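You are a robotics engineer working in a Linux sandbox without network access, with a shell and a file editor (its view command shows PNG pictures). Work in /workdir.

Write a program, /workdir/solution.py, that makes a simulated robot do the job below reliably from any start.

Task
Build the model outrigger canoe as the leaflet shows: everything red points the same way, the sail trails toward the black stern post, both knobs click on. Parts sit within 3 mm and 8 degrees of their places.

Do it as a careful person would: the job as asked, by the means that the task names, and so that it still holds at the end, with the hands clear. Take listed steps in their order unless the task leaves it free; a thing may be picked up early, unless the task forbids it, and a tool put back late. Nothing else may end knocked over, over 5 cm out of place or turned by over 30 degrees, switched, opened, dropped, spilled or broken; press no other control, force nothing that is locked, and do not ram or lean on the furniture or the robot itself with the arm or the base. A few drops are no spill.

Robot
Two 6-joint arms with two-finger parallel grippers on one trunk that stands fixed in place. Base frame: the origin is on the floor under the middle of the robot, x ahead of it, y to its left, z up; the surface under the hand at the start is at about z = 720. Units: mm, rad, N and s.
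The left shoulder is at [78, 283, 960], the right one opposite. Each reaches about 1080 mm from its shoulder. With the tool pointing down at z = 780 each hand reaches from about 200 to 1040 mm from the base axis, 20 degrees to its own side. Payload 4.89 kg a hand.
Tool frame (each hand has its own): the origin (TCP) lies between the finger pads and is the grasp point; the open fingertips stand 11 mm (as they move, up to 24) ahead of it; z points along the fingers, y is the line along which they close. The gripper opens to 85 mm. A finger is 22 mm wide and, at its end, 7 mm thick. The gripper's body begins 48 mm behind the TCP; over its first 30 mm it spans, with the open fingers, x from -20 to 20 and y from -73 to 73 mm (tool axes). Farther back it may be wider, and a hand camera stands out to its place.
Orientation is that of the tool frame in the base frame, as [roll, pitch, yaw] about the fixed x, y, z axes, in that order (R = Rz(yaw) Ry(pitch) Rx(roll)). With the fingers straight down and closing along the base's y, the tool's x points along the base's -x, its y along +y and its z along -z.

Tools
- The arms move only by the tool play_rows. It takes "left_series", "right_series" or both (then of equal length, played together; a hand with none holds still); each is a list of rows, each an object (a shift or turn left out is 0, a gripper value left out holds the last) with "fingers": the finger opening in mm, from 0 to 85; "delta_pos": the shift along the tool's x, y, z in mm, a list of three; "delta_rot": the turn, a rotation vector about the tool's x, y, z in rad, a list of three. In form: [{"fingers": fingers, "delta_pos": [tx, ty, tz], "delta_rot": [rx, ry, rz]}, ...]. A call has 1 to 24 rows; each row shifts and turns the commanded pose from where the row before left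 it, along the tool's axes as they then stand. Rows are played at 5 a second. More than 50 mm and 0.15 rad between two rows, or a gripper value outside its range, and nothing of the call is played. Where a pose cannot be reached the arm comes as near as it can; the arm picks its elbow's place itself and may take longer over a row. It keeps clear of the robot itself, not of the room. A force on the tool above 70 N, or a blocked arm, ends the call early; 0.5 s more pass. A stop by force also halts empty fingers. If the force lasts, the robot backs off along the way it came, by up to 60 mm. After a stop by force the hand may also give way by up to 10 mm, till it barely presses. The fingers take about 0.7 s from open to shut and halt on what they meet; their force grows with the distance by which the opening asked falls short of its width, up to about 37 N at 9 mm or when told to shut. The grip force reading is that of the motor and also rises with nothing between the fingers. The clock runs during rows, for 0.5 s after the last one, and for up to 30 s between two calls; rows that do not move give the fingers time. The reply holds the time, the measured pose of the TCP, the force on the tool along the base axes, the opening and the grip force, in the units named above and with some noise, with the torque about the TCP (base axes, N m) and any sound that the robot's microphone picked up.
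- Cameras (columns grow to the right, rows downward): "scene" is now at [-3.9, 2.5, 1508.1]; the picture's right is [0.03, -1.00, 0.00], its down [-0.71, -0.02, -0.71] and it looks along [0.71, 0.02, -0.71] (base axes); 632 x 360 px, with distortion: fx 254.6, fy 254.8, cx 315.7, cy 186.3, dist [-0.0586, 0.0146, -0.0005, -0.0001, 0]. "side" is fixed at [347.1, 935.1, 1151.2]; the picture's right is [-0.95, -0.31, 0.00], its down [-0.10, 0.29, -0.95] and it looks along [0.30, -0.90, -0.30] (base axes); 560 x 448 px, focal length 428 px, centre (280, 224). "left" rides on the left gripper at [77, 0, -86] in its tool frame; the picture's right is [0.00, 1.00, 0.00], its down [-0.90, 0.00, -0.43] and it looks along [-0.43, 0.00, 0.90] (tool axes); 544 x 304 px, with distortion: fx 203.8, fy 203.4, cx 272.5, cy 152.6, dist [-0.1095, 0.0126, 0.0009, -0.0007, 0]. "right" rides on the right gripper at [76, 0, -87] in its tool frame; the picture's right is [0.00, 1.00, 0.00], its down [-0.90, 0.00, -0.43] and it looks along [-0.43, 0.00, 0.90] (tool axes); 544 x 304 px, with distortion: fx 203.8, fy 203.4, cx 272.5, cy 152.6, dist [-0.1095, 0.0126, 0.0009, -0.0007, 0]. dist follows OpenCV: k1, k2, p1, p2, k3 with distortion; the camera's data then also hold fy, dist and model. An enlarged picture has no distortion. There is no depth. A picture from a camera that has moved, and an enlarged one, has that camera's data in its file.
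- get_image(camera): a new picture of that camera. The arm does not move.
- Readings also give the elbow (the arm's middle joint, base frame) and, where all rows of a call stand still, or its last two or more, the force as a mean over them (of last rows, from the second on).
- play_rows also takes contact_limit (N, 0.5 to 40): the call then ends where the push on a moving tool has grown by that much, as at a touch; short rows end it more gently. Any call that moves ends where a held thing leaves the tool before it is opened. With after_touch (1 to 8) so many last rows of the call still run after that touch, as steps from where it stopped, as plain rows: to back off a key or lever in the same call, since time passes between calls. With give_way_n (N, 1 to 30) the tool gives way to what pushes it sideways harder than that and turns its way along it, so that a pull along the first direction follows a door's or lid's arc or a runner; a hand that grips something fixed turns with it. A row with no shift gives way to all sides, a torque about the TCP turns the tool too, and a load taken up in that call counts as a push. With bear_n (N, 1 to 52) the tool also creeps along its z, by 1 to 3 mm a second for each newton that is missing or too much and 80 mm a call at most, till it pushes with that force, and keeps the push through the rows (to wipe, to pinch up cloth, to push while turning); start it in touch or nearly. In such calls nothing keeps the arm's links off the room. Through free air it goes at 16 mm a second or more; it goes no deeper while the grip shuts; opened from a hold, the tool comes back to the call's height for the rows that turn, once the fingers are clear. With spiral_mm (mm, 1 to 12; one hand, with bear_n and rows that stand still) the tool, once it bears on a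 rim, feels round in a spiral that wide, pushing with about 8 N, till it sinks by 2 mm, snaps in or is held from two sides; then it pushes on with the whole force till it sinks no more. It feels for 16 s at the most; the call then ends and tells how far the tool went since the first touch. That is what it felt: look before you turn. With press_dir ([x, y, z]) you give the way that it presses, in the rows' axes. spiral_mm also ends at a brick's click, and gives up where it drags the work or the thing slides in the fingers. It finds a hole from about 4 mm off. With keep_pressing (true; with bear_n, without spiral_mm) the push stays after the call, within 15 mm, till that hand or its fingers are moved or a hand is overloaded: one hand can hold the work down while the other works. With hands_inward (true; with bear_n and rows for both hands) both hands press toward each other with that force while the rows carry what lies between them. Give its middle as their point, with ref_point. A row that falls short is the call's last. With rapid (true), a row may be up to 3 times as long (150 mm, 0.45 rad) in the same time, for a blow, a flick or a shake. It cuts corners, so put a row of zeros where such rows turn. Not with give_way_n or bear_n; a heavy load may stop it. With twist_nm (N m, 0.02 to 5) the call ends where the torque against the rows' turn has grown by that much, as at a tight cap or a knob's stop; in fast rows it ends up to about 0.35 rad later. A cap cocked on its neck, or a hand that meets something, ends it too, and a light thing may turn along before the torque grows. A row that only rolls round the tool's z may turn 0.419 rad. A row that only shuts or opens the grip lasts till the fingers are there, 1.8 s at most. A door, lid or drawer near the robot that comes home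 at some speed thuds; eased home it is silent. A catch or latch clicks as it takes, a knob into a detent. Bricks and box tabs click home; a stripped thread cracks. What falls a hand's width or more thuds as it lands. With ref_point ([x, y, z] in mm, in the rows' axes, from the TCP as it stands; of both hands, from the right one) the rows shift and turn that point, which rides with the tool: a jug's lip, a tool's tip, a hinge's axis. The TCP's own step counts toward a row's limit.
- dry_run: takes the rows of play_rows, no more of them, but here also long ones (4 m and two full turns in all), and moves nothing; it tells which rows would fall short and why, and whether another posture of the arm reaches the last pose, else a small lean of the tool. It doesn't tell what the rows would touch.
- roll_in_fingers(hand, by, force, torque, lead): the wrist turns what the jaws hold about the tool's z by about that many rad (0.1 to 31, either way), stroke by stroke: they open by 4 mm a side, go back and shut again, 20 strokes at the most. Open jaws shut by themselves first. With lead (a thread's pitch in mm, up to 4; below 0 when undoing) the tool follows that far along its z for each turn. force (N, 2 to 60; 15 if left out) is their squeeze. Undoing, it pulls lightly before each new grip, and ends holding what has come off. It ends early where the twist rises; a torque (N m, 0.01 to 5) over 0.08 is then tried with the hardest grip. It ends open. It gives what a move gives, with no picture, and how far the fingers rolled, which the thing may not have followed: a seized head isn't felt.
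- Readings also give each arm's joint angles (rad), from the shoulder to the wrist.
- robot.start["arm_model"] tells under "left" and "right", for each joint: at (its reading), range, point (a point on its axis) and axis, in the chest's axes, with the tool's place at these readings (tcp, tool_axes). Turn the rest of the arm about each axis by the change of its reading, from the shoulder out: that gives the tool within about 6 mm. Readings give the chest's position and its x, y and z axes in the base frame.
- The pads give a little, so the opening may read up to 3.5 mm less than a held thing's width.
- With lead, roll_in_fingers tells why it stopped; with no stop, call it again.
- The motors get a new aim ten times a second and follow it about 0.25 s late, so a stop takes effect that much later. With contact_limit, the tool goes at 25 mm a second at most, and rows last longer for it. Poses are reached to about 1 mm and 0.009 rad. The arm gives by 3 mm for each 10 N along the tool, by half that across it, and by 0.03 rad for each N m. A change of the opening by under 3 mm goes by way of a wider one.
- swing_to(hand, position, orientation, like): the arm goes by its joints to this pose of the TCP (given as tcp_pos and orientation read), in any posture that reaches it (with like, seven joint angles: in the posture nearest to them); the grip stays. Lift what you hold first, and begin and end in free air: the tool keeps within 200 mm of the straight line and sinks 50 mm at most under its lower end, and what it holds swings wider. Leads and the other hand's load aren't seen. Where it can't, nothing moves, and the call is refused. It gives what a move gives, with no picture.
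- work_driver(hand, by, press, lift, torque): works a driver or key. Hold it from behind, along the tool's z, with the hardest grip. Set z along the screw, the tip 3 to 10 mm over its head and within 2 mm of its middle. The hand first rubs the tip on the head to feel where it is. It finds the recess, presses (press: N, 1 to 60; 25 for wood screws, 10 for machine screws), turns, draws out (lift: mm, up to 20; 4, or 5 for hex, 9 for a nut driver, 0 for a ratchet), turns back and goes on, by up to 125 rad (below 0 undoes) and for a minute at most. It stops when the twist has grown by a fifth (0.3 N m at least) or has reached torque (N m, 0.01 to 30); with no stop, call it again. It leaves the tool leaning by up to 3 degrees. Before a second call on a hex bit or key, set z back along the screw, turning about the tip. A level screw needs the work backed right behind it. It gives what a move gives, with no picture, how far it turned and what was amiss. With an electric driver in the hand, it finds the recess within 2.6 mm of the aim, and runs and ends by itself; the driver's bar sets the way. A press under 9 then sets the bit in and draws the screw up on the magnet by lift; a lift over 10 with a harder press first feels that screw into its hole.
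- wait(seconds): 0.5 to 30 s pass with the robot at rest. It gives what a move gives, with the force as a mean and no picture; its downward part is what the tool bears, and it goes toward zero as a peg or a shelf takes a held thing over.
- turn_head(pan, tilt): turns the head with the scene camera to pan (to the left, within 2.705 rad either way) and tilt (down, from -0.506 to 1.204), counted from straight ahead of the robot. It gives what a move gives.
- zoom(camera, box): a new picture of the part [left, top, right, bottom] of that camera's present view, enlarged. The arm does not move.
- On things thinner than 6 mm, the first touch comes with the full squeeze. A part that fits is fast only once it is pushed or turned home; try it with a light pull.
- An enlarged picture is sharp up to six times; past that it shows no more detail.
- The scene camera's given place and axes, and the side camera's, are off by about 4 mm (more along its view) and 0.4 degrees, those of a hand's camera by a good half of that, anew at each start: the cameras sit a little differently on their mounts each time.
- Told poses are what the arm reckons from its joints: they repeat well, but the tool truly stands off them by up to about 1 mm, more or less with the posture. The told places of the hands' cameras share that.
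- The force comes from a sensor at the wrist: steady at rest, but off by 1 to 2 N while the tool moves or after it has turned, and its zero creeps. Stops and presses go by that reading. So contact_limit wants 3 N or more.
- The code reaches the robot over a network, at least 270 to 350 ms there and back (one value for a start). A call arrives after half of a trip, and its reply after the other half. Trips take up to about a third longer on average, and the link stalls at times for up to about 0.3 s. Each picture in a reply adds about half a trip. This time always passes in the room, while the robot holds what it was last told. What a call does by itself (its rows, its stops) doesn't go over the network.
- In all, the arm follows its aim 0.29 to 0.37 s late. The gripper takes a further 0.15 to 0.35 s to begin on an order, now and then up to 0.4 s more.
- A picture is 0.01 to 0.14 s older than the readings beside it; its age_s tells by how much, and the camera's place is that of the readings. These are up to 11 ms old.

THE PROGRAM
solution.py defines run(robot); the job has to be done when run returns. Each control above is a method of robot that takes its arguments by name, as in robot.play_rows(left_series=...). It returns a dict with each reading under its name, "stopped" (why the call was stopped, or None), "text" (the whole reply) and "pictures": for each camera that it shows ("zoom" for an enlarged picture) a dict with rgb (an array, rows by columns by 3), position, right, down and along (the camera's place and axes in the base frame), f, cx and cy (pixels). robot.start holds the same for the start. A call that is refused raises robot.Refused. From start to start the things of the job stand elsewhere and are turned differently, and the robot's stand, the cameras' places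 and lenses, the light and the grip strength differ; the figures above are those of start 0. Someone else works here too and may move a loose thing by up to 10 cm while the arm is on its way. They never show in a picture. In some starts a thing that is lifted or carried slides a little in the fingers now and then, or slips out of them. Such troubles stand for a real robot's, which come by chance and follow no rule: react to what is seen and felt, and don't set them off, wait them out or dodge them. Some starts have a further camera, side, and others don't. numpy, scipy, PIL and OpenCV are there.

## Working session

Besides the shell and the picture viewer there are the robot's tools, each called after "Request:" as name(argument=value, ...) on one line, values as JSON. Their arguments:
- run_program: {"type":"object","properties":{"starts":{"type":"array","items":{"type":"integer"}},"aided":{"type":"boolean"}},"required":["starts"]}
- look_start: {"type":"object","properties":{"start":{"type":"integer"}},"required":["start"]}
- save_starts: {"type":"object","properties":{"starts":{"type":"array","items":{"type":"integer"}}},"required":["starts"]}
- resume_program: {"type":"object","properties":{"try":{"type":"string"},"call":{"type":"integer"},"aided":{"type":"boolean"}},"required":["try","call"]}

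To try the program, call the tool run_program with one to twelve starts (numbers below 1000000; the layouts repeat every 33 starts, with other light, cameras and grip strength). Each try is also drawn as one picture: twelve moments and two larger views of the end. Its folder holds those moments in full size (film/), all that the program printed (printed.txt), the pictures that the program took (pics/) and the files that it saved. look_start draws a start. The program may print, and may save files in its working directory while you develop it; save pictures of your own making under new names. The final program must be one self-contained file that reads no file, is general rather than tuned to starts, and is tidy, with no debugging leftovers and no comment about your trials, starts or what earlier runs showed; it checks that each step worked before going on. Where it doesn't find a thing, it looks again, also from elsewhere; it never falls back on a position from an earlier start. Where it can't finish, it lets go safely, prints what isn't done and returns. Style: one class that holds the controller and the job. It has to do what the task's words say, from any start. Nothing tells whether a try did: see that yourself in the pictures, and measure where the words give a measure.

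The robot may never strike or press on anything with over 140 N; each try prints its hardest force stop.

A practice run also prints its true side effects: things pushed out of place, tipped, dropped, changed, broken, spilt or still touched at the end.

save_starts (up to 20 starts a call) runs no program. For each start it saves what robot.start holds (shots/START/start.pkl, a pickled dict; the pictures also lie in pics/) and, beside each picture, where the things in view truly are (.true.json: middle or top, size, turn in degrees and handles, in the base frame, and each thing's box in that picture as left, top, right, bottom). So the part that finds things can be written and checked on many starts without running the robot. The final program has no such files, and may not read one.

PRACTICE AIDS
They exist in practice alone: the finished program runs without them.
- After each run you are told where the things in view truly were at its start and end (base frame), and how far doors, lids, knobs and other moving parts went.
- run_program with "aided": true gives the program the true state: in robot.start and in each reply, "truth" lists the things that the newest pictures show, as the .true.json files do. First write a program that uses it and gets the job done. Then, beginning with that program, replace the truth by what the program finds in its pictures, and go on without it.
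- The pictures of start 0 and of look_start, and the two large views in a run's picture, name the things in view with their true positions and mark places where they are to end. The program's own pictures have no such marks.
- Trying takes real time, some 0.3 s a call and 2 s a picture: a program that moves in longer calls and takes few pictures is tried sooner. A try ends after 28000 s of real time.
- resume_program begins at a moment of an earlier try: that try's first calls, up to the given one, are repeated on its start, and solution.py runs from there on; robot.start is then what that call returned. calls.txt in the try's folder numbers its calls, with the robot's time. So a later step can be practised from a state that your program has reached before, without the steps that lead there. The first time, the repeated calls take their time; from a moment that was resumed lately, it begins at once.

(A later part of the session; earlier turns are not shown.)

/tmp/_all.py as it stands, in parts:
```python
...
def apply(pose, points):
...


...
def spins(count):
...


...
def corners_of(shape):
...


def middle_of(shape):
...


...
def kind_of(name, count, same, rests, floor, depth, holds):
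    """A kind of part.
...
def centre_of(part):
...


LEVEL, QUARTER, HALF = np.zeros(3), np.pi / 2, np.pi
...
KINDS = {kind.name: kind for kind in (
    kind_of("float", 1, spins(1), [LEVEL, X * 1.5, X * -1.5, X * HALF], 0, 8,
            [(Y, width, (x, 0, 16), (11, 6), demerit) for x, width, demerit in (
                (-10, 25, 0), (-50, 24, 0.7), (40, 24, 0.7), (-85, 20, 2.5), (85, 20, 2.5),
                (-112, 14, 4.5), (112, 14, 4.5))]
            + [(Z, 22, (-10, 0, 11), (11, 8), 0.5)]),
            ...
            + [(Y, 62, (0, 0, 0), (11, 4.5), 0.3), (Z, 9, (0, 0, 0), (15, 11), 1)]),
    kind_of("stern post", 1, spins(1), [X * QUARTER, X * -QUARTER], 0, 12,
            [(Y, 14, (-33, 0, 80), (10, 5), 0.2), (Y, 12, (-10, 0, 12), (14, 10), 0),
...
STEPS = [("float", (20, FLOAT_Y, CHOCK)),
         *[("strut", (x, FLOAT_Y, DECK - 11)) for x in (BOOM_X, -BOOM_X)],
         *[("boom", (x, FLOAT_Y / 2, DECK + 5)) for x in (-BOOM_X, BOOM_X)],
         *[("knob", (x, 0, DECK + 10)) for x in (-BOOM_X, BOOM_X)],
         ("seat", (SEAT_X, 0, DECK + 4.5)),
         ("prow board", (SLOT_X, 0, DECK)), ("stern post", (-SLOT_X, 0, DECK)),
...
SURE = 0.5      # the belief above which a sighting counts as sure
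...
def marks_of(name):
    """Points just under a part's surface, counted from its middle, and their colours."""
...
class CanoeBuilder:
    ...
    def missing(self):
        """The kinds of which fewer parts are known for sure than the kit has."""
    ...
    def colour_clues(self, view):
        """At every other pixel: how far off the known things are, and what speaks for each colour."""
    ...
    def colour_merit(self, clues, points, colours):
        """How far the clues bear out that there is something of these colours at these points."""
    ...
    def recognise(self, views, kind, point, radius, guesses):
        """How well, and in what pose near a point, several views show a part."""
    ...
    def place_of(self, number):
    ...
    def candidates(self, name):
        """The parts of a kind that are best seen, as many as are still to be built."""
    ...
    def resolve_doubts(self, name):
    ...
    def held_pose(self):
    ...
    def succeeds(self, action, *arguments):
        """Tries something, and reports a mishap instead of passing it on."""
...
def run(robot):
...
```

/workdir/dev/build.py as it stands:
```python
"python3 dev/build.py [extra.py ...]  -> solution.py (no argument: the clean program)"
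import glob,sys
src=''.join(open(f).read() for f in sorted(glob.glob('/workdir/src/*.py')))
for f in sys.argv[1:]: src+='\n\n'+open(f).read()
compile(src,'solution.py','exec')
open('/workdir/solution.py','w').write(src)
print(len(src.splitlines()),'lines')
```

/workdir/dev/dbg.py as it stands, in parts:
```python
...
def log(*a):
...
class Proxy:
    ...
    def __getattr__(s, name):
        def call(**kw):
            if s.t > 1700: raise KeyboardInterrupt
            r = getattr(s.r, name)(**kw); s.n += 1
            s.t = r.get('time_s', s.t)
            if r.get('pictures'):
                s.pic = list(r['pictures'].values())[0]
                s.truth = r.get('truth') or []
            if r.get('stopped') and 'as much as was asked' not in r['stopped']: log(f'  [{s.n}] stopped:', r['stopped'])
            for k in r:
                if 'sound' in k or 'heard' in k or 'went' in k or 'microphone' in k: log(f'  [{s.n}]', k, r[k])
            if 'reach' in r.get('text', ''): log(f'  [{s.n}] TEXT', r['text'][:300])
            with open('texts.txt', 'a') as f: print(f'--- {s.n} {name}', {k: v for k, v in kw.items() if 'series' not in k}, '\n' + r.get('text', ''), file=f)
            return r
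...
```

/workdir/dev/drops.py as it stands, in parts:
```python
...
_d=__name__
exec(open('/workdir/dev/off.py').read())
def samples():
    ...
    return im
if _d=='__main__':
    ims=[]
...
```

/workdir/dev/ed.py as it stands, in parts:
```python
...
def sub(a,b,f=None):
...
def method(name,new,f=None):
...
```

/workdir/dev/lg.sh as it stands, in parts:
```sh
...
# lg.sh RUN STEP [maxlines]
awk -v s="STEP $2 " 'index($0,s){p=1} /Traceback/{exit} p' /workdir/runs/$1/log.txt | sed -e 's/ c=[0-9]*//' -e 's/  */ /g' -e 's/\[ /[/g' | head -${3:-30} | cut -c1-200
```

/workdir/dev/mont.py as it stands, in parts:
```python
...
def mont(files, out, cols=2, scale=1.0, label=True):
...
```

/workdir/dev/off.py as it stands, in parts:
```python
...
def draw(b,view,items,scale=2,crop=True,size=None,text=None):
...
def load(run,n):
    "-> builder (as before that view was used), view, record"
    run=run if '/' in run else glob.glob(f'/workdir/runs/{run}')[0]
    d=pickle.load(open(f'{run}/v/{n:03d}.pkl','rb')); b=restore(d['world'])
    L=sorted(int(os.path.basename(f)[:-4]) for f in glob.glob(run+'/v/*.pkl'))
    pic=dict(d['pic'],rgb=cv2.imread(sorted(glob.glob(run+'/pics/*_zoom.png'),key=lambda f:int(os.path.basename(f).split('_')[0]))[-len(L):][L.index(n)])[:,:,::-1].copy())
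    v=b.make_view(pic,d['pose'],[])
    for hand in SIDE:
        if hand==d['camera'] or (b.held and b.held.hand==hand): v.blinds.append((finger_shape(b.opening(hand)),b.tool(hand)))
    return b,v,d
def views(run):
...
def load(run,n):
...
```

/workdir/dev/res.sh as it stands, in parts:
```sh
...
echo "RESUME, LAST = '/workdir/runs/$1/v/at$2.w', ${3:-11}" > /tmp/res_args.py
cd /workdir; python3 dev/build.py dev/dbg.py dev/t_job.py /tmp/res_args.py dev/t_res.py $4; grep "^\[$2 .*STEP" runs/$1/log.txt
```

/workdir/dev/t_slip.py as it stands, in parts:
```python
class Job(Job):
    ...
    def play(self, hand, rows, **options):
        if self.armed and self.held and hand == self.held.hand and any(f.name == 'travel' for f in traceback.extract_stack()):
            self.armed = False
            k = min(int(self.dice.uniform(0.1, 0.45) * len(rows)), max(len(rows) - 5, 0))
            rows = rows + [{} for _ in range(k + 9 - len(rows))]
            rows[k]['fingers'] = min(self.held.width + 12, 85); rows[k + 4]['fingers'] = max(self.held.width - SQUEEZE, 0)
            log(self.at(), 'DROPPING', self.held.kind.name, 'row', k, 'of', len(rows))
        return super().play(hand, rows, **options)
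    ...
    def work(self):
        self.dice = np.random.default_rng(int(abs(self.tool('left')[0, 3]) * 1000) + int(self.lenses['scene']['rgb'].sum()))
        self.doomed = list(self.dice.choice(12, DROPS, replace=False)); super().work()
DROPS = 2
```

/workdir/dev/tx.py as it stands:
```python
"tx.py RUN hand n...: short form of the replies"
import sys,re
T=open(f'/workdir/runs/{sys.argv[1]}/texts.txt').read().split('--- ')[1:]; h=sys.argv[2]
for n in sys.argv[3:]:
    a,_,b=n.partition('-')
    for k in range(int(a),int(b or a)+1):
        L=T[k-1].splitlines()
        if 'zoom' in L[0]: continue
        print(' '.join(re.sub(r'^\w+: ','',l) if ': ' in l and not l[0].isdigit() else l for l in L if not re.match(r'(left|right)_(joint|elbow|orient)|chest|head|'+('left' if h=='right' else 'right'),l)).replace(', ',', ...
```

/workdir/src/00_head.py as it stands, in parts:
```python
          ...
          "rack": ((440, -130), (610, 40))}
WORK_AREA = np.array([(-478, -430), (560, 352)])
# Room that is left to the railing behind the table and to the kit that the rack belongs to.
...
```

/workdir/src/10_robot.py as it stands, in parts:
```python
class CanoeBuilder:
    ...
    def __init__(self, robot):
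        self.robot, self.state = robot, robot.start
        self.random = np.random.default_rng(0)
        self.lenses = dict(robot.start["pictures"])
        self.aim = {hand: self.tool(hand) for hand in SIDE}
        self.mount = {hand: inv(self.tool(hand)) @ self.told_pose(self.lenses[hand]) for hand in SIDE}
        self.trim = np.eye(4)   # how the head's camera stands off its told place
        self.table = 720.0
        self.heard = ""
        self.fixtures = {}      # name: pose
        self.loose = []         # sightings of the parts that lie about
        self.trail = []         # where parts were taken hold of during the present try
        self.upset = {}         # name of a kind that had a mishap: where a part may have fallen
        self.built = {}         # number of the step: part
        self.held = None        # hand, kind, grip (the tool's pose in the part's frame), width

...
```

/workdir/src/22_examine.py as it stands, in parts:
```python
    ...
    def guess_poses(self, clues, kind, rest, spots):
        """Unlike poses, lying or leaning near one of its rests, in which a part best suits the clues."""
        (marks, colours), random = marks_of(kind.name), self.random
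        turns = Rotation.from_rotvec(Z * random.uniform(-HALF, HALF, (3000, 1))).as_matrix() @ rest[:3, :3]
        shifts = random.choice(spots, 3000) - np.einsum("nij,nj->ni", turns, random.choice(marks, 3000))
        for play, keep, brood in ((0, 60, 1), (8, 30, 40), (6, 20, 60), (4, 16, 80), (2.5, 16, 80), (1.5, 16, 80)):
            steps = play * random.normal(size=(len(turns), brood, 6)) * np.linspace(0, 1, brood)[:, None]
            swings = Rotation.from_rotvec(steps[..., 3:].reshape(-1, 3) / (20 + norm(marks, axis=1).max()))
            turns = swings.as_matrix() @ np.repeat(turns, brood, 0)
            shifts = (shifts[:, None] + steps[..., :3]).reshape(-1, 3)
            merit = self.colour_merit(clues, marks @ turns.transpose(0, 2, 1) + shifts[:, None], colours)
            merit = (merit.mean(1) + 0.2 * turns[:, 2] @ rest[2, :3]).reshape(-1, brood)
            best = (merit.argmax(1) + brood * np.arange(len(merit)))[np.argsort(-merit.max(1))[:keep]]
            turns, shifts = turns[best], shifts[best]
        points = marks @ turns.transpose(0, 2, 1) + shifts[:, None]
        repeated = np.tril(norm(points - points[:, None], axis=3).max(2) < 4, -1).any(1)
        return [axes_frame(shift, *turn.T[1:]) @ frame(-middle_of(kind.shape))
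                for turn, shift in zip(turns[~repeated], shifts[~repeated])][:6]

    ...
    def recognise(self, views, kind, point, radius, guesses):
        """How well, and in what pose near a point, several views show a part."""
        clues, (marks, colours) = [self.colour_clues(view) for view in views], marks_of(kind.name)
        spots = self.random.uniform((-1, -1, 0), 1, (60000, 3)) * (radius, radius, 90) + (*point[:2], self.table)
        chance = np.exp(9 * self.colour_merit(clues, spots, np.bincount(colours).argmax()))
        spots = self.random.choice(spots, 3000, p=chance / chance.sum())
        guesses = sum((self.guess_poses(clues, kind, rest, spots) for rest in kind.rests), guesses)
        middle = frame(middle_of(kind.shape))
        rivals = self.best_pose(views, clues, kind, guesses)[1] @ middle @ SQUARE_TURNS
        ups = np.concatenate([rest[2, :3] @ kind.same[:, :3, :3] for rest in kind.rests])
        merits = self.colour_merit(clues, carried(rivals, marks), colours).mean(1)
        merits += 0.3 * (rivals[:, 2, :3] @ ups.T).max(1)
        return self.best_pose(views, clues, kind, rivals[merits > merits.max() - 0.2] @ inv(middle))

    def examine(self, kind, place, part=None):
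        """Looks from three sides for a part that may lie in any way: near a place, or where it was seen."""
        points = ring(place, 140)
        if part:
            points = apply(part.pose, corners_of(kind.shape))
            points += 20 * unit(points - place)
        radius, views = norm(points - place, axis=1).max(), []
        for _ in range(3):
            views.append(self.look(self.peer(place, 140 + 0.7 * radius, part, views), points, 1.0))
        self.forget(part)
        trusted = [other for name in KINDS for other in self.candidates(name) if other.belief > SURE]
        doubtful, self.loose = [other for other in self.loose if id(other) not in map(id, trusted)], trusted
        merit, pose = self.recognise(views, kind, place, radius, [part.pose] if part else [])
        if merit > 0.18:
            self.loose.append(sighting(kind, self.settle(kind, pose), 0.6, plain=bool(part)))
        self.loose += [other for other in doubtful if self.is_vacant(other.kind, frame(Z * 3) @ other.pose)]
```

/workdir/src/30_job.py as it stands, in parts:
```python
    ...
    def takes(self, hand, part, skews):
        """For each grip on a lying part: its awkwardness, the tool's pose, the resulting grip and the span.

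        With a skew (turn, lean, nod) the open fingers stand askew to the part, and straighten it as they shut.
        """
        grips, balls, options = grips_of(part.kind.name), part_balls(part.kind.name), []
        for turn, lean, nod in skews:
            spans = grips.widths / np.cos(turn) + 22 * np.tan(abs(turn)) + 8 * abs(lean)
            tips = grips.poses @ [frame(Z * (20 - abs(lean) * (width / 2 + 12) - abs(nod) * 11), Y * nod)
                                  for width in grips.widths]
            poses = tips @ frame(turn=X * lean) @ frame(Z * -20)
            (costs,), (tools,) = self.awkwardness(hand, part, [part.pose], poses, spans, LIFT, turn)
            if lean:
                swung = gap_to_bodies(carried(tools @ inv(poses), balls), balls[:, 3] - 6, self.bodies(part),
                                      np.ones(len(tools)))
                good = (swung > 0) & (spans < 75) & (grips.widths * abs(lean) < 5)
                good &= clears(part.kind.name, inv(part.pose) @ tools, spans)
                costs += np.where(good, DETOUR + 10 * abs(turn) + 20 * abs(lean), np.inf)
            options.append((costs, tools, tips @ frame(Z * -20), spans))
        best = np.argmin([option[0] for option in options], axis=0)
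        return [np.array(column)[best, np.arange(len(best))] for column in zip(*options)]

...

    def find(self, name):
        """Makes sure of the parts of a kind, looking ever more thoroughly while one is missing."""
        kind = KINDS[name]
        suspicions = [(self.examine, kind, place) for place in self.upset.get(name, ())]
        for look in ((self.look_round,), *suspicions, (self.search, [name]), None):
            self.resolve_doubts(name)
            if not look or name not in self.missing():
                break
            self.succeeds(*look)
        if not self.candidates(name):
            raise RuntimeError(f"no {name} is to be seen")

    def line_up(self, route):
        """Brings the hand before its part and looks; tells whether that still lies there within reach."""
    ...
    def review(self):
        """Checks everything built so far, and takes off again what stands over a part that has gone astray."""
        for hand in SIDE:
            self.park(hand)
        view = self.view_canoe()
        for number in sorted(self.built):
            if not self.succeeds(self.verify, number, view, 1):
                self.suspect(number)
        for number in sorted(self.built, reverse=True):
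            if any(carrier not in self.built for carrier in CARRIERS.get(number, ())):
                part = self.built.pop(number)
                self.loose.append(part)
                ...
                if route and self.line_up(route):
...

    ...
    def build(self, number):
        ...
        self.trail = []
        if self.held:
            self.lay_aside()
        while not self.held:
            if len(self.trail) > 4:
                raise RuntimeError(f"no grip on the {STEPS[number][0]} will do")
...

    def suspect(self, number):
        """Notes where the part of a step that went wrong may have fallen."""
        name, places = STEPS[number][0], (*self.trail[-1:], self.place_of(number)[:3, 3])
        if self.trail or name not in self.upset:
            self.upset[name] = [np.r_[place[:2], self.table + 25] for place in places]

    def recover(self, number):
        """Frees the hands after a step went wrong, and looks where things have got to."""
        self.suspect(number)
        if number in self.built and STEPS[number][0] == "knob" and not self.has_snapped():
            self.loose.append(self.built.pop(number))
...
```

View /tmp/m.png

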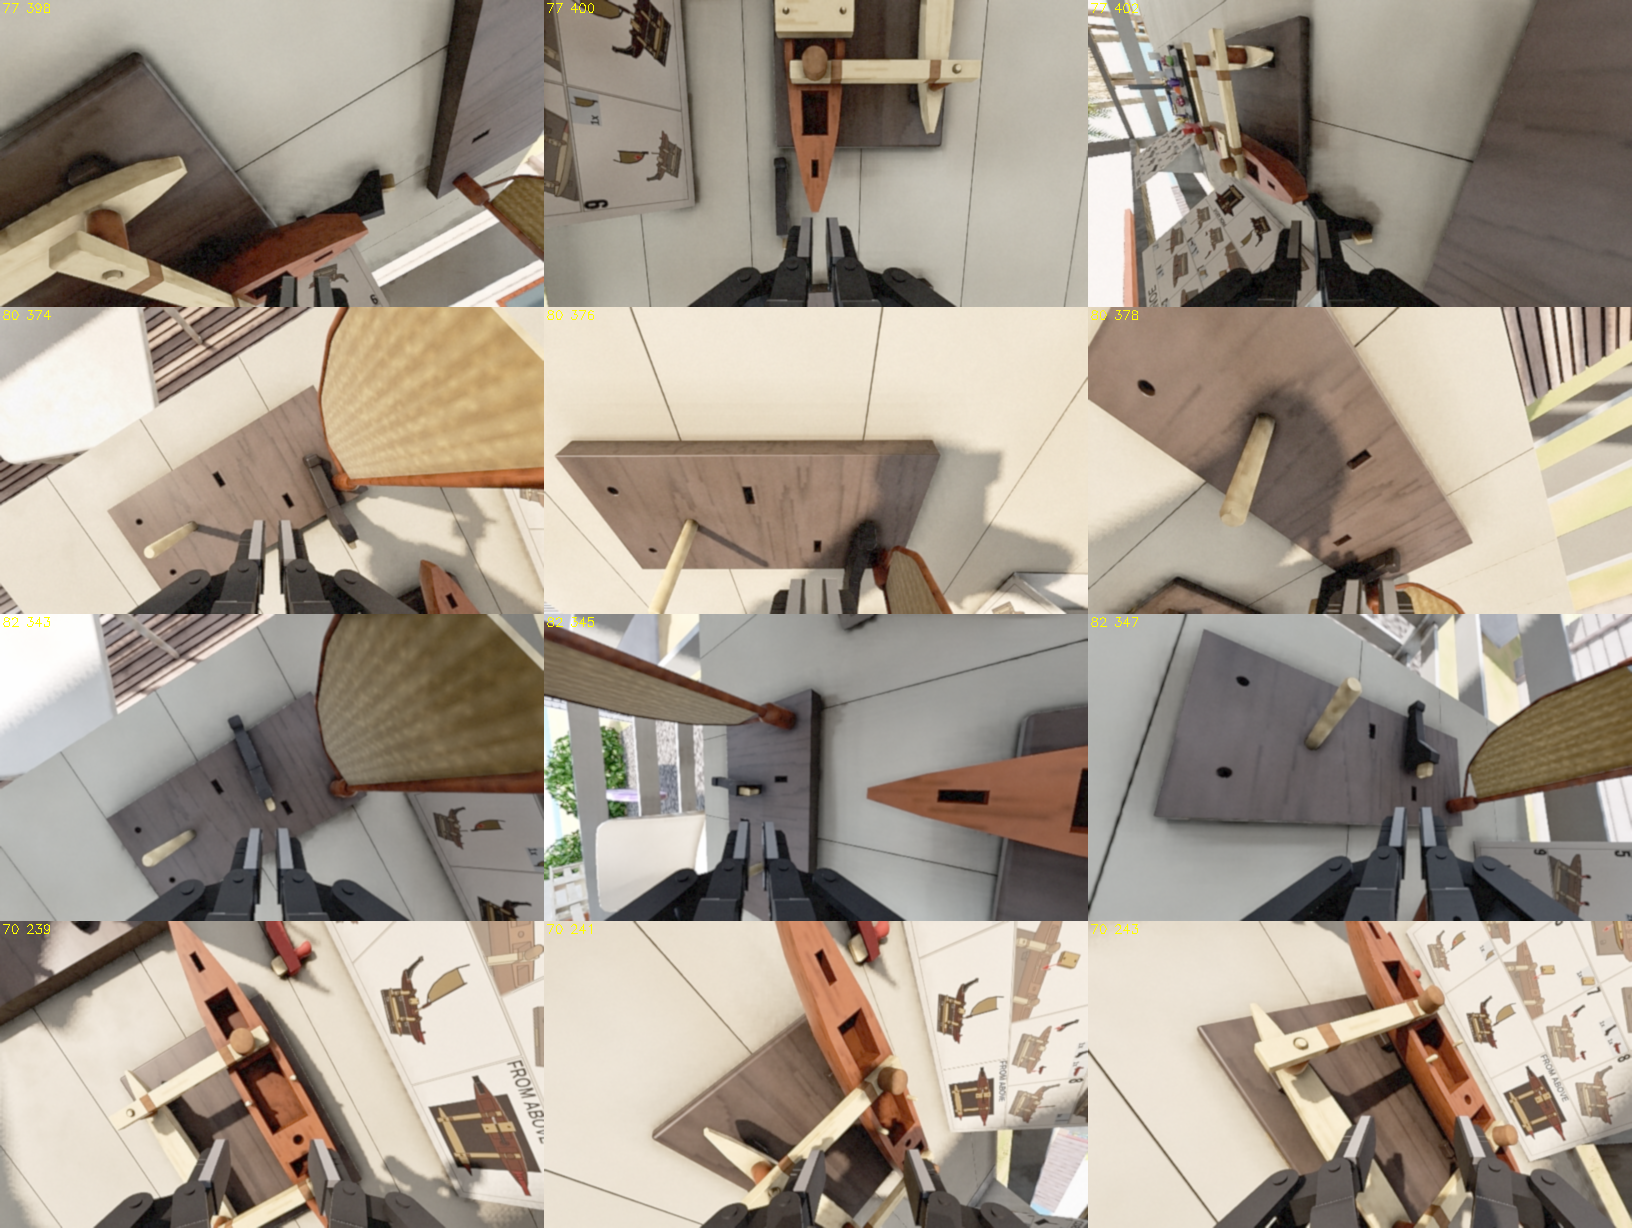

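```bash
cd /workdir && cat > /tmp/e.py <<'EOF'
exec(open('/workdir/dev/ed.py').read())
sub('kind_of("stern post", 1, spins(1), [X * QUARTER, X * -QUARTER], 0, 12,','kind_of("stern post", 1, spins(1), [X * QUARTER, X * -QUARTER, Y * -1.39, Y * 2.03], 0, 12,')
EOF
python3 /tmp/e.py; cat > dev/exam2.py <<'EOF'
"exam2.py half 'run glob' [kind]: re-runs the logged examinations"
exec(open('/workdir/dev/off.py').read())
import re
def cases(pat):
    C=[]
    for r in sorted(glob.glob('/workdir/runs/'+pat)):
        for l in open(r+'/log.txt'):
            m=re.match(r'\[(\d+) .*EXAMINED (.*) (wide|close) \[(.*?)\] merits .* at \[(.*?)\] up .* err (?:None|\[(.*?)\] yaw \S+ tilt (\d+))',l)
            if m:
                f=lambda s:np.array(s.split(),float)
                C.append(SimpleNamespace(run=os.path.basename(r),n=int(m[1]),name=m[2],wide=m[3]=='wide',place=f(m[4]),centre=f(m[5])-f(m[6]) if m[6] else np.zeros(3),tilt=int(m[7] or -1)))
    return C
def setup(s):
    L=views(s.run); i=L.index(s.n); V=[load(s.run,n)[1] for n in L[i-2:i+1]]; b=load(s.run,s.n)[0]; kind=KINDS[s.name]
    b.loose=[p for n in KINDS for p in b.candidates(n) if p.belief>SURE and not (p.kind is kind and norm(centre_of(p)-s.place)<5)]
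    return b,V,kind
if __name__=='__main__':
  for s in [s for s in cases(sys.argv[2]) if len(sys.argv)<4 or s.name in sys.argv[3:]][int(sys.argv[1])::2]:
    b,V,kind=setup(s); sh=kind.shape; t0=time.time(); b.trace_recognise=lambda k,r:0
    m,P=b.recognise(V,kind,s.place,140 if s.wide else 20+norm(corners_of(sh)-middle_of(sh),axis=1).max(),[]); marks,colours=marks_of(s.name)
    c=b.colour_merit([b.colour_clues(v) for v in V],apply(P,marks+middle_of(sh)),colours).mean()
    print(s.run[-2:],s.n,s.name[:5],'W' if s.wide else 'c','d%.0f e%.1f t%d/%d m%.2f c%.2f %.0fs'%(norm((s.centre-s.place)[:2]),norm(apply(P,middle_of(sh))-s.centre),np.degrees(np.arccos(np.clip(P[2,2],-1,1))),s.tilt,m,c,time.time()-t0),flush=True)
EOF
cat > dev/two.sh <<'EOF'
#!/bin/bash
# two.sh script args... : runs both halves
s=$1; shift; export OMP_NUM_THREADS=1
(python3 $s 0 "$@" > /tmp/o0 2>&1 & python3 $s 1 "$@" > /tmp/o1 2>&1; wait); sort /tmp/o0 /tmp/o1 | paste -sd'|' | sed 's/|/ | /g'
EOF
bash dev/two.sh dev/exam2.py '018_*'
```

```text
70 158 knob c d2 e0.8 t0/0 m0.70 c1.00 18s | 70 221 seat c d530 e556.4 t74/63 m-0.03 c0.04 4s | 70 237 seat W d102 e16.3 t32/63 m0.04 c0.35 4s | 70 243 seat W d205 e137.4 t34/63 m0.30 c0.58 5s | 70 249 seat c d141 e149.7 t17/63 m0.18 c-0.08 7s | 70 270 seat c d149 e141.1 t110/63 m0.13 c0.02 7s | 70 290 seat c d148 e149.3 t5/63 m0.12 c-0.12 9s | 70 309 seat c d148 e149.6 t12/63 m0.19 c-0.07 6s | 73 181 knob c d1 e0.5 t2/0 m0.71 c1.00 15s | 73 252 prow  c d2 e0.7 t88/89 m0.68 c0.93 11s | 73 58 float c d13 e0.9 t1/0 m0.65 c0.48 18s | 74 104 boom c d2 e0.5 t90/90 m0.56 c0.58 9s | 74 155 boom c d1 e0.4 t92/90 m0.56 c0.57 11s | 77 284 stern W d175 e2.9 t115/115 m0.45 c0.32 6s | 77 290 stern W d57 e2.7 t116/115 m0.49 c0.56 7s | 77 356 stern c d17 e2.0 t115/115 m0.32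 c0.23 12s | 77 390 stern W d175 e3.0 t115/115 m0.40 c0.26 6s | 77 396 stern c d37 e1.9 t115/115 m0.31 c0.16 9s | 77 402 stern W d57 e1.9 t115/115 m0.46 c0.56 7s | 77 498 stern W d175 e2.7 t115/115 m0.49 c0.68 6s | 77 505 stern c d44 e1.9 t112/115 m0.30 c0.43 11s | 77 512 stern W d57 e2.0 t115/115 m0.46 c0.56 7s | 77 582 stern c d378 e365.9 t86/115 m-0.06 c-0.31 12s | 77 613 stern W d175 e3.9 t118/115 m0.31 c0.19 6s | 77 619 stern W d57 e2.0 t115/115 m0.55 c0.63 6s | 77 81 strut c d1 e1.9 t89/90 m0.69 c0.95 7s | 78 132 boom c d80 e0.8 t1/0 m0.53 c0.34 7s | 78 220 seat c d1 e0.4 t2/0 m0.65 c0.90 4s | 78 259 prow  c d1 e0.3 t88/89 m0.67 c0.88 9s | 79 114 strut W d207 e156.9 t91/90 m-0.04 c-0.17 10s | 79 121 strut W d98 e0.8 t90/90 m0.53 c0.78 6s | 79 127 strut c d0 e0.4 t90/90 m0.64 c0.78 9s | 79 208 boom c d1 e0.4 t0/0 m0.64 c0.82 8s | 79 262 knob c d193 e154.3 t90/0 m0.12 c0.31 14s | 79 278 knob W d56 e128.5 t115/0 m0.26 c0.81 8s | 79 284 knob c d117 e131.9 t94/0 m-0.02 c0.32 12s | 79 290 knob W d148 e126.7 t16/0 m0.22 c0.92 12s | 79 296 knob c d109 e129.0 t17/0 m0.17 c0.83 14s | 79 310 knob c d0 e0.6 t1/0 m0.59 c0.95 13s | 79 51 float c d2 e1.0 t68/69 m0.68 c0.88 13s | 80 128 boom c d6 e0.7 t6/7 m0.59 c0.67 10s | 80 215 prow  c d2 e0.8 t22/22 m0.58 c0.79 8s | 80 272 stern W d66 e0.6 t79/80 m0.51 c0.83 7s | 80 278 stern W d148 e270.3 t113/80 m0.07 c0.35 7s | 80 378 stern W d66 e0.8 t80/80 m0.36 c0.73 7s | 80 384 stern W d148 e240.8 t95/80 m0.11 c0.31 7s | 80 479 stern W d66 e0.9 t79/80 m0.49 c0.83 9s | 80 485 stern W d148 e25.3 t86/80 m-0.06 c0.24 8s | 80 589 stern W d66 e0.7 t80/80 m0.45 c0.87 8s | 80 595 stern W d148 e278.9 t112/80 m0.06 c0.39 7s | 81 180 knob c d1 e1.3 t0/0 m0.68 c1.00 18s | 81 237 prow  c d1 e0.4 t22/22 m0.62 c0.83 6s | 81 331 mast c d1 e0.7 t89/90 m0.72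 c0.97 6s | 82 100 strut c d2 e0.9 t90/90 m0.55 c0.88 6s | 82 128 strut c d2 e0.2 t89/90 m0.55 c0.87 7s | 82 156 strut c d1 e0.6 t89/90 m0.56 c0.89 5s | 82 347 stern W d28 e1.1 t85/85 m0.33 c0.55 8s | 82 353 stern W d197 e274.7 t103/85 m-0.03 c0.04 8s | 82 455 stern W d28 e0.9 t85/85 m0.15 c0.34 8s | 82 461 stern W d197 e274.5 t101/85 m0.01 c0.20 8s | 82 559 stern W d28 e0.9 t86/85 m0.23 c0.52 9s | 82 565 stern W d197 e305.9 t122/85 m0.15 c-0.08 9s | 83 116 boom c d1 e1.1 t1/0 m0.61 c0.80 6s | 83 206 knob c d2 e1.3 t0/0 m0.66 c1.00 17s | 84 161 boom c d0 e0.6 t0/180 m0.63 c0.74 8s | 84 51 float c d3 e0.9 t68/69 m0.80 c0.91 13s | 85 183 knob W d23 e2.1 t178/0 m0.52 c0.81 8s | 85 190 knob c d1 e0.9 t2/0 m0.64 c1.00 16s | 85 262 prow  c d1 e1.1 t88/89 m0.73 c0.96 9s | 85 291 prow  c d2 e0.4 t89/89 m0.71 c0.94 10s
```

```bash
cd /workdir && grep -v "^    " runs/018_start82/log.txt | grep -v VERIFY | awk '/DROPPING strut/{p=1} p' | sed -e 's/ c=[0-9]*//' -e 's/  */ /g' | cut -c1-170 | head -22; python3 dev/tx.py 018_start82 left 104-108;  python3 dev/tx.py 018_start82 left 132-136; grep -v "^    " runs/018_start79/log.txt | grep "TROUBLE\|stopped\|PICK\|DROP"| sed -e 's/ c=[0-9]*//' -e 's/  */ /g' | cut -c1-170 | sed -n 1,24p
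```

```text
[82 t=201] DROPPING strut row 8 of 21
 [83] heard thud
[83 t=207] TROUBLE the strut has slipped ['build', 'insert', 'holding']
[93] t=212 cpu=53 looked round missing ['strut']
[93 t=212] REVIEW
[94 t=212] REVIEWED [0, 1]
[94 t=212] STEP 2 strut
[100 t=248] EXAMINED strut close [796. 206. 727.] merits ['0.56', '0.53'] at [797.3 204.4 727. ] up [0.1 1. 0. ] flat err [-0.7 -0.6 0. ] yaw -55 tilt 90
[103 t=276] PICK strut left cost 33.5 hand_over w 46 tilt 4 at [797.2 204. 727.3] b 0.66 err [-0.8 -1. 0.3]
[108 t=287] TROUBLE the fingers did not get hold of the strut ['build', 'pick', 'pick', 'pick', 'grasp', 'grasp']
[118] t=294 cpu=89 looked round missing ['strut']
[118 t=294] REVIEW
[119 t=294] REVIEWED [0, 1]
[119 t=294] STEP 2 strut
[128 t=339] EXAMINED strut close [805. 207. 727.] merits ['0.56', '0.53'] at [805. 204.8 726.8] up [ 0.1 -1. -0. ] flat err [ 0. -0.2 -0.2] yaw -52 tilt 90
[132 t=369] PICK strut left cost 34.5 hand_over w 46 tilt 1 at [805.2 204.5 727.3] b 0.67 err [ 0.2 -0.5 0.3]
[137 t=381] TROUBLE the fingers did not get hold of the strut ['build', 'pick', 'pick', 'pick', 'grasp', 'grasp']
[147] t=388 cpu=122 looked round missing []
[147 t=388] REVIEW
[148 t=388] REVIEWED [0, 1]
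[148 t=388] STEP 2 strut
[156 t=428] EXAMINED strut close [811. 207. 727.] merits ['0.55', '0.54'] at [812.2 205.5 727.3] up [-1. 0. 0.] flat err [ 0.2 -0.5 0.3] yaw -46 tilt 90
104 play_rows {}  278.4 [802.0,194.9,778.0] [-0.6,-0.2,1.6] [-0.01,-0.13,0.0] 75.1 0.0 left joints allow a turn about the tool's z of: [4.887,-1.222]
105 play_rows {'contact_limit': 8}  281.0 [802.3,197.5,745.7] [-0.2,-0.4,0.1] [0.06,-0.02,0.01] 75.1 0.1 left joints allow a turn about the tool's z of: [4.887,-1.222]
106 play_rows {}  283.0 [802.0,196.8,746.0] [0.2,-0.9,-0.1] left_mean force: [0.08,-0.75,-0.01] [0.04,0.03,0.0] 32.8 1.2 left joints allow a turn about the tool's z of: [4.887,-1.222]
107 play_rows {}  285.0 [802.0,196.8,746.0] [0.0,-0.4,-0.1] left_mean force: [0.15,-0.39,-0.03] [0.05,0.02,0.0] 75.1 0.1 left joints allow a turn about the tool's z of: [4.887,-1.222]
108 play_rows {}  287.4 [803.0,194.2,786.3] [0.5,0.0,-0.7] [0.0,0.09,0.01] 75.1 0.0 left joints allow a turn about the tool's z of: [4.887,-1.222]
133 play_rows {}  371.6 [809.7,197.3,777.2] [-0.1,0.0,0.2] [-0.01,-0.01,0.01] 71.9 0.1 left joints allow a turn about the tool's z of: [4.887,-1.047]
134 play_rows {'contact_limit': 8}  374.2 [810.0,198.1,746.1] [-0.3,-0.1,-0.7] [0.02,-0.05,0.0] 71.9 0.0 left joints allow a turn about the tool's z of: [4.887,-1.047]
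135 play_rows {}  376.2 [810.0,198.0,746.1] [-0.1,-0.8,-0.5] left_mean force: [0.08,-0.55,-0.47] [-0.06,-0.06,-0.04] 33.1 1.7 left joints allow a turn about the tool's z of: [4.887,-1.047]
136 play_rows {}  378.2 [810.0,198.0,746.1] [-0.1,0.0,-0.1] left_mean force: [-0.04,-0.14,-0.28] [0.01,-0.01,-0.01] 71.9 0.1 left joints allow a turn about the tool's z of: [4.887,-1.047]
[29 t=78] PICK float right cost 3.1 None w 24 tilt 1 at [ 735.4 -480.6 731. ] b 0.87 err [-0.6 0.4 0. ]
 [34] stopped: stopped in row 1 (right hand): the held thing left the tool; the commanded pose is now the measured one
[34 t=89] TROUBLE the right hand was stopped in row 1 (right hand): the held thing left the tool; the commanded pose is now the measured one ['build', 'pick', 'pick', 'pi
[45 t=96] TROUBLE the float has slipped ['holding']
[54 t=152] PICK float right cost 25.6 hand_over w 22 tilt 17 at [ 736.8 -460.7 731.5] b 0.82 err [1.8 0.3 0.5]
[82 t=219] PICK strut left cost 2.9 None w 15 tilt 1 at [704.6 134.2 743. ] b 0.78 err [-0.4 -0.8 0. ]
[87 t=229] DROPPING strut row 4 of 13
[88 t=233] TROUBLE the strut has slipped ['build', 'insert', 'holding']
[131 t=363] PICK strut left cost 3.2 None w 15 tilt 1 at [833. 109.1 743. ] b 0.78 err [-0. -0.9 0. ]
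[148 t=398] PICK strut left cost 9.5 None w 15 tilt 36 at [615.4 -54.1 773.9] b 0.68 err [-0.6 -1.1 -0.1]
[166 t=440] PICK boom right cost 1.6 None w 14 tilt 0 at [ 507.2 -416.4 724.9] b 0.89 err [ 0.2 -0.4 -0.1]
[183 t=477] PICK boom right cost 1.7 None w 14 tilt 1 at [ 416.9 -207.1 725. ] b 0.90 err [-0.1 -0.1 -0. ]
[188 t=488] DROPPING boom row 4 of 13
[189 t=492] TROUBLE the boom has slipped ['build', 'insert', 'holding']
[211 t=549] PICK boom right cost 2.4 None w 14 tilt 0 at [ 558.4 -195.4 725.1] b 0.90 err [-0.6 0.6 0.1]
[234 t=603] PICK knob right cost 1.3 None w 19 tilt 0 at [ 846.5 -180.4 728.5] b 0.90 err [-0.5 -0.4 0.5]
 [240] stopped: stopped in row 9 (right hand): the held thing left the tool; the commanded pose is now the measured one
[240 t=617] TROUBLE the right hand was stopped in row 9 (right hand): the held thing left the tool; the commanded pose is now the measured one ['build', 'insert', 'travel
[242 t=625] TROUBLE the right hand fell short ['park', 'travel', 'move']
[251 t=626] TROUBLE the knob has slipped ['holding']
[313 t=871] PICK knob right cost 1.4 None w 19 tilt 0 at [ 901.7 -442.9 728.5] b 0.96 err [-0.3 0.1 0.5]
[330 t=905] PICK knob right cost 1.1 None w 19 tilt 0 at [ 816.8 -130.8 728.6] b 0.80 err [-1.2 1.2 0.6]
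[347 t=937] PICK seat right cost 1.4 None w 62 tilt 1 at [ 765. -368.4 724.1] b 0.76 err [-1. -0.4 0.1]
[367 t=984] PICK prow board left cost 19.0 hand_over w 17.0 tilt 10 at [492.7 347.3 726.2] b 0.84 err [-0.3 -0.7 0.2]
```

```bash
cd /workdir && cat > /tmp/e.py <<'EOF'
exec(open('/workdir/dev/ed.py').read())
sub("good = (swung > 0) & (spans < 75) & (grips.widths * abs(lean) < 5)","good = (swung > 0) & (grips.widths < 40) & (grips.widths * abs(lean) < 5)")
sub("        if merit > 0.18:\n","        if merit > (0.24 if part else 0.12):\n")
sub('''        """Unlike poses, lying or leaning near one of its rests, in which a part best suits the clues."""
''','''        """Unlike poses in which a part best suits the clues: near one of its rests or, without one, anyhow."""
''')
sub('''        turns = Rotation.from_rotvec(Z * random.uniform(-HALF, HALF, (3000, 1))).as_matrix() @ rest[:3, :3]
''','''        turns, up = Rotation.from_quat(random.normal(size=(3000, 4))).as_matrix(), np.zeros(3)
        if rest is not None:
            turns = Rotation.from_rotvec(Z * random.uniform(-HALF, HALF, (3000, 1))).as_matrix() @ rest[:3, :3]
            up = rest[2, :3]
''')
sub("0.2 * turns[:, 2] @ rest[2, :3])","0.2 * turns[:, 2] @ up)")
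sub("for rest in kind.rests), guesses)","for rest in (*kind.rests, None)), guesses)")
method('find','''
    def find(self, name):
        """Makes sure of the parts of a kind, looking ever more thoroughly while one is missing."""
        suspicions, nooks = ([(self.examine, KINDS[name], place) for place in places] for places in (
            self.upset.get(name, ()), [apply(self.fixtures[fixture], spot) for fixture, spot in NOOKS]))
        self.resolve_doubts(name)
        for look in ((self.look_round,), *suspicions, (self.search, [name]), *nooks):
            if name in self.missing():
                self.succeeds(*look)
                self.resolve_doubts(name)
        if not self.candidates(name):
            raise RuntimeError(f"no {name} is to be seen")
''')
method('suspect','''
    def suspect(self, number):
        """Notes where the part of a step that went wrong may have fallen."""
        name, places = STEPS[number][0], []
        for place in (*self.trail[::-1], self.place_of(number)[:3, 3]):
            if all(norm((place - other)[:2]) > 70 for other in places):
                places.append(np.r_[place[:2], self.table + 25])
        if self.trail or name not in self.upset:
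            self.upset[name] = places
''')
sub('''        self.suspect(number)
        if number in self.built and STEPS''','''        if self.held:
            self.trail.append(self.held_pose()[:3, 3])
        self.suspect(number)
        if number in self.built and STEPS''')
sub('''WORK_AREA = np''','''# Places where a fallen part may lean against something.
NOOKS = [*[("hull", (x, y, 25)) for x, y in product((-130, 130), (20, -120))],
         *[("block", (0, y, 25)) for y in (-80, 80)], *[("leaflet", (x, -20, 25)) for x in (-110, 110)]]
WORK_AREA = np''')
sub("# where parts were taken hold of during the present try","# where a part was taken hold of or lost during the present try")
EOF
python3 /tmp/e.py; bash dev/two.sh dev/exam2.py '018_start70' seat; cat > /tmp/a.py <<'EOF'
__name__='x'; exec(open('/workdir/dev/exam2.py').read())
s=[s for s in cases('018_start70') if s.n==237][0]; b,V,kind=setup(s); b.trace_recognise=lambda k,r:0
for i in range(4):
    m,P=b.recognise(V,kind,s.place,140,[]); print(m,P[:3,3]-s.centre,P[2,:3])
mont([draw(b,v,[(kind.shape,P)],1.0,False) for v in V],'/tmp/m.png',3)
EOF
OMP_NUM_THREADS=1 python3 /tmp/a.py
```

```text
70 221 seat c d530 e555.8 t74/63 m0.00 c0.11 8s | 70 237 seat W d102 e1.1 t116/63 m0.54 c0.74 7s | 70 243 seat W d205 e139.5 t140/63 m0.24 c0.44 7s | 70 249 seat c d141 e148.8 t2/63 m0.09 c-0.09 9s | 70 270 seat c d149 e150.0 t155/63 m0.21 c-0.08 9s | 70 290 seat c d148 e149.5 t9/63 m0.16 c-0.09 10s | 70 309 seat c d148 e149.0 t10/63 m0.20 c-0.07 10s
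0.5421371074391019 [ 0.75  0.74 -0.16] [-0.42  0.79 -0.45]
0.5416502062452784 [ 0.73  0.73 -0.14] [-0.42  0.79 -0.45]
0.5418714713076904 [ 0.72  0.73 -0.12] [-0.42  0.79 -0.45]
0.5408242006248707 [ 0.74  0.74 -0.16] [-0.42  0.79 -0.45]
```

View /tmp/m.png

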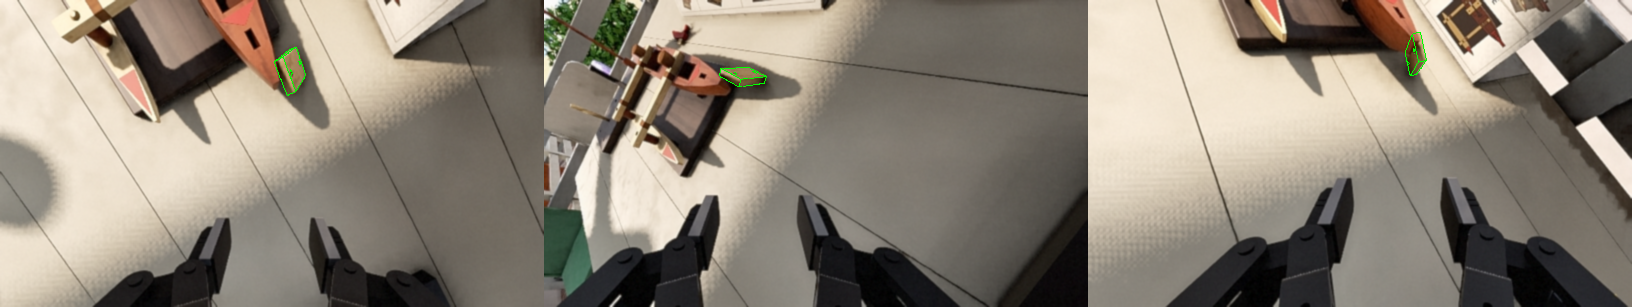

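```bash
cd /workdir && sed -i 's/self.dice.uniform(0.1, 0.45)/self.dice.uniform(0.03, 0.8)/; s/self.doomed = list(self.dice.choice(12, DROPS, replace=False))/self.doomed = list(self.dice.choice(12, DROPS, replace=False, p=np.array(WEIGHTS) \/ sum(WEIGHTS)))/' dev/t_slip.py && echo "WEIGHTS = [1, .5, .5, .3, .3, .4, .4, 1.5, 1.5, 3, 2, 3]" >> dev/t_slip.py && sed -i 's/s.t > 1700/s.t > 1900/' dev/dbg.py && python3 dev/build.py dev/dbg.py dev/t_job.py dev/t_slip.py
```

```text
2131 lines
```

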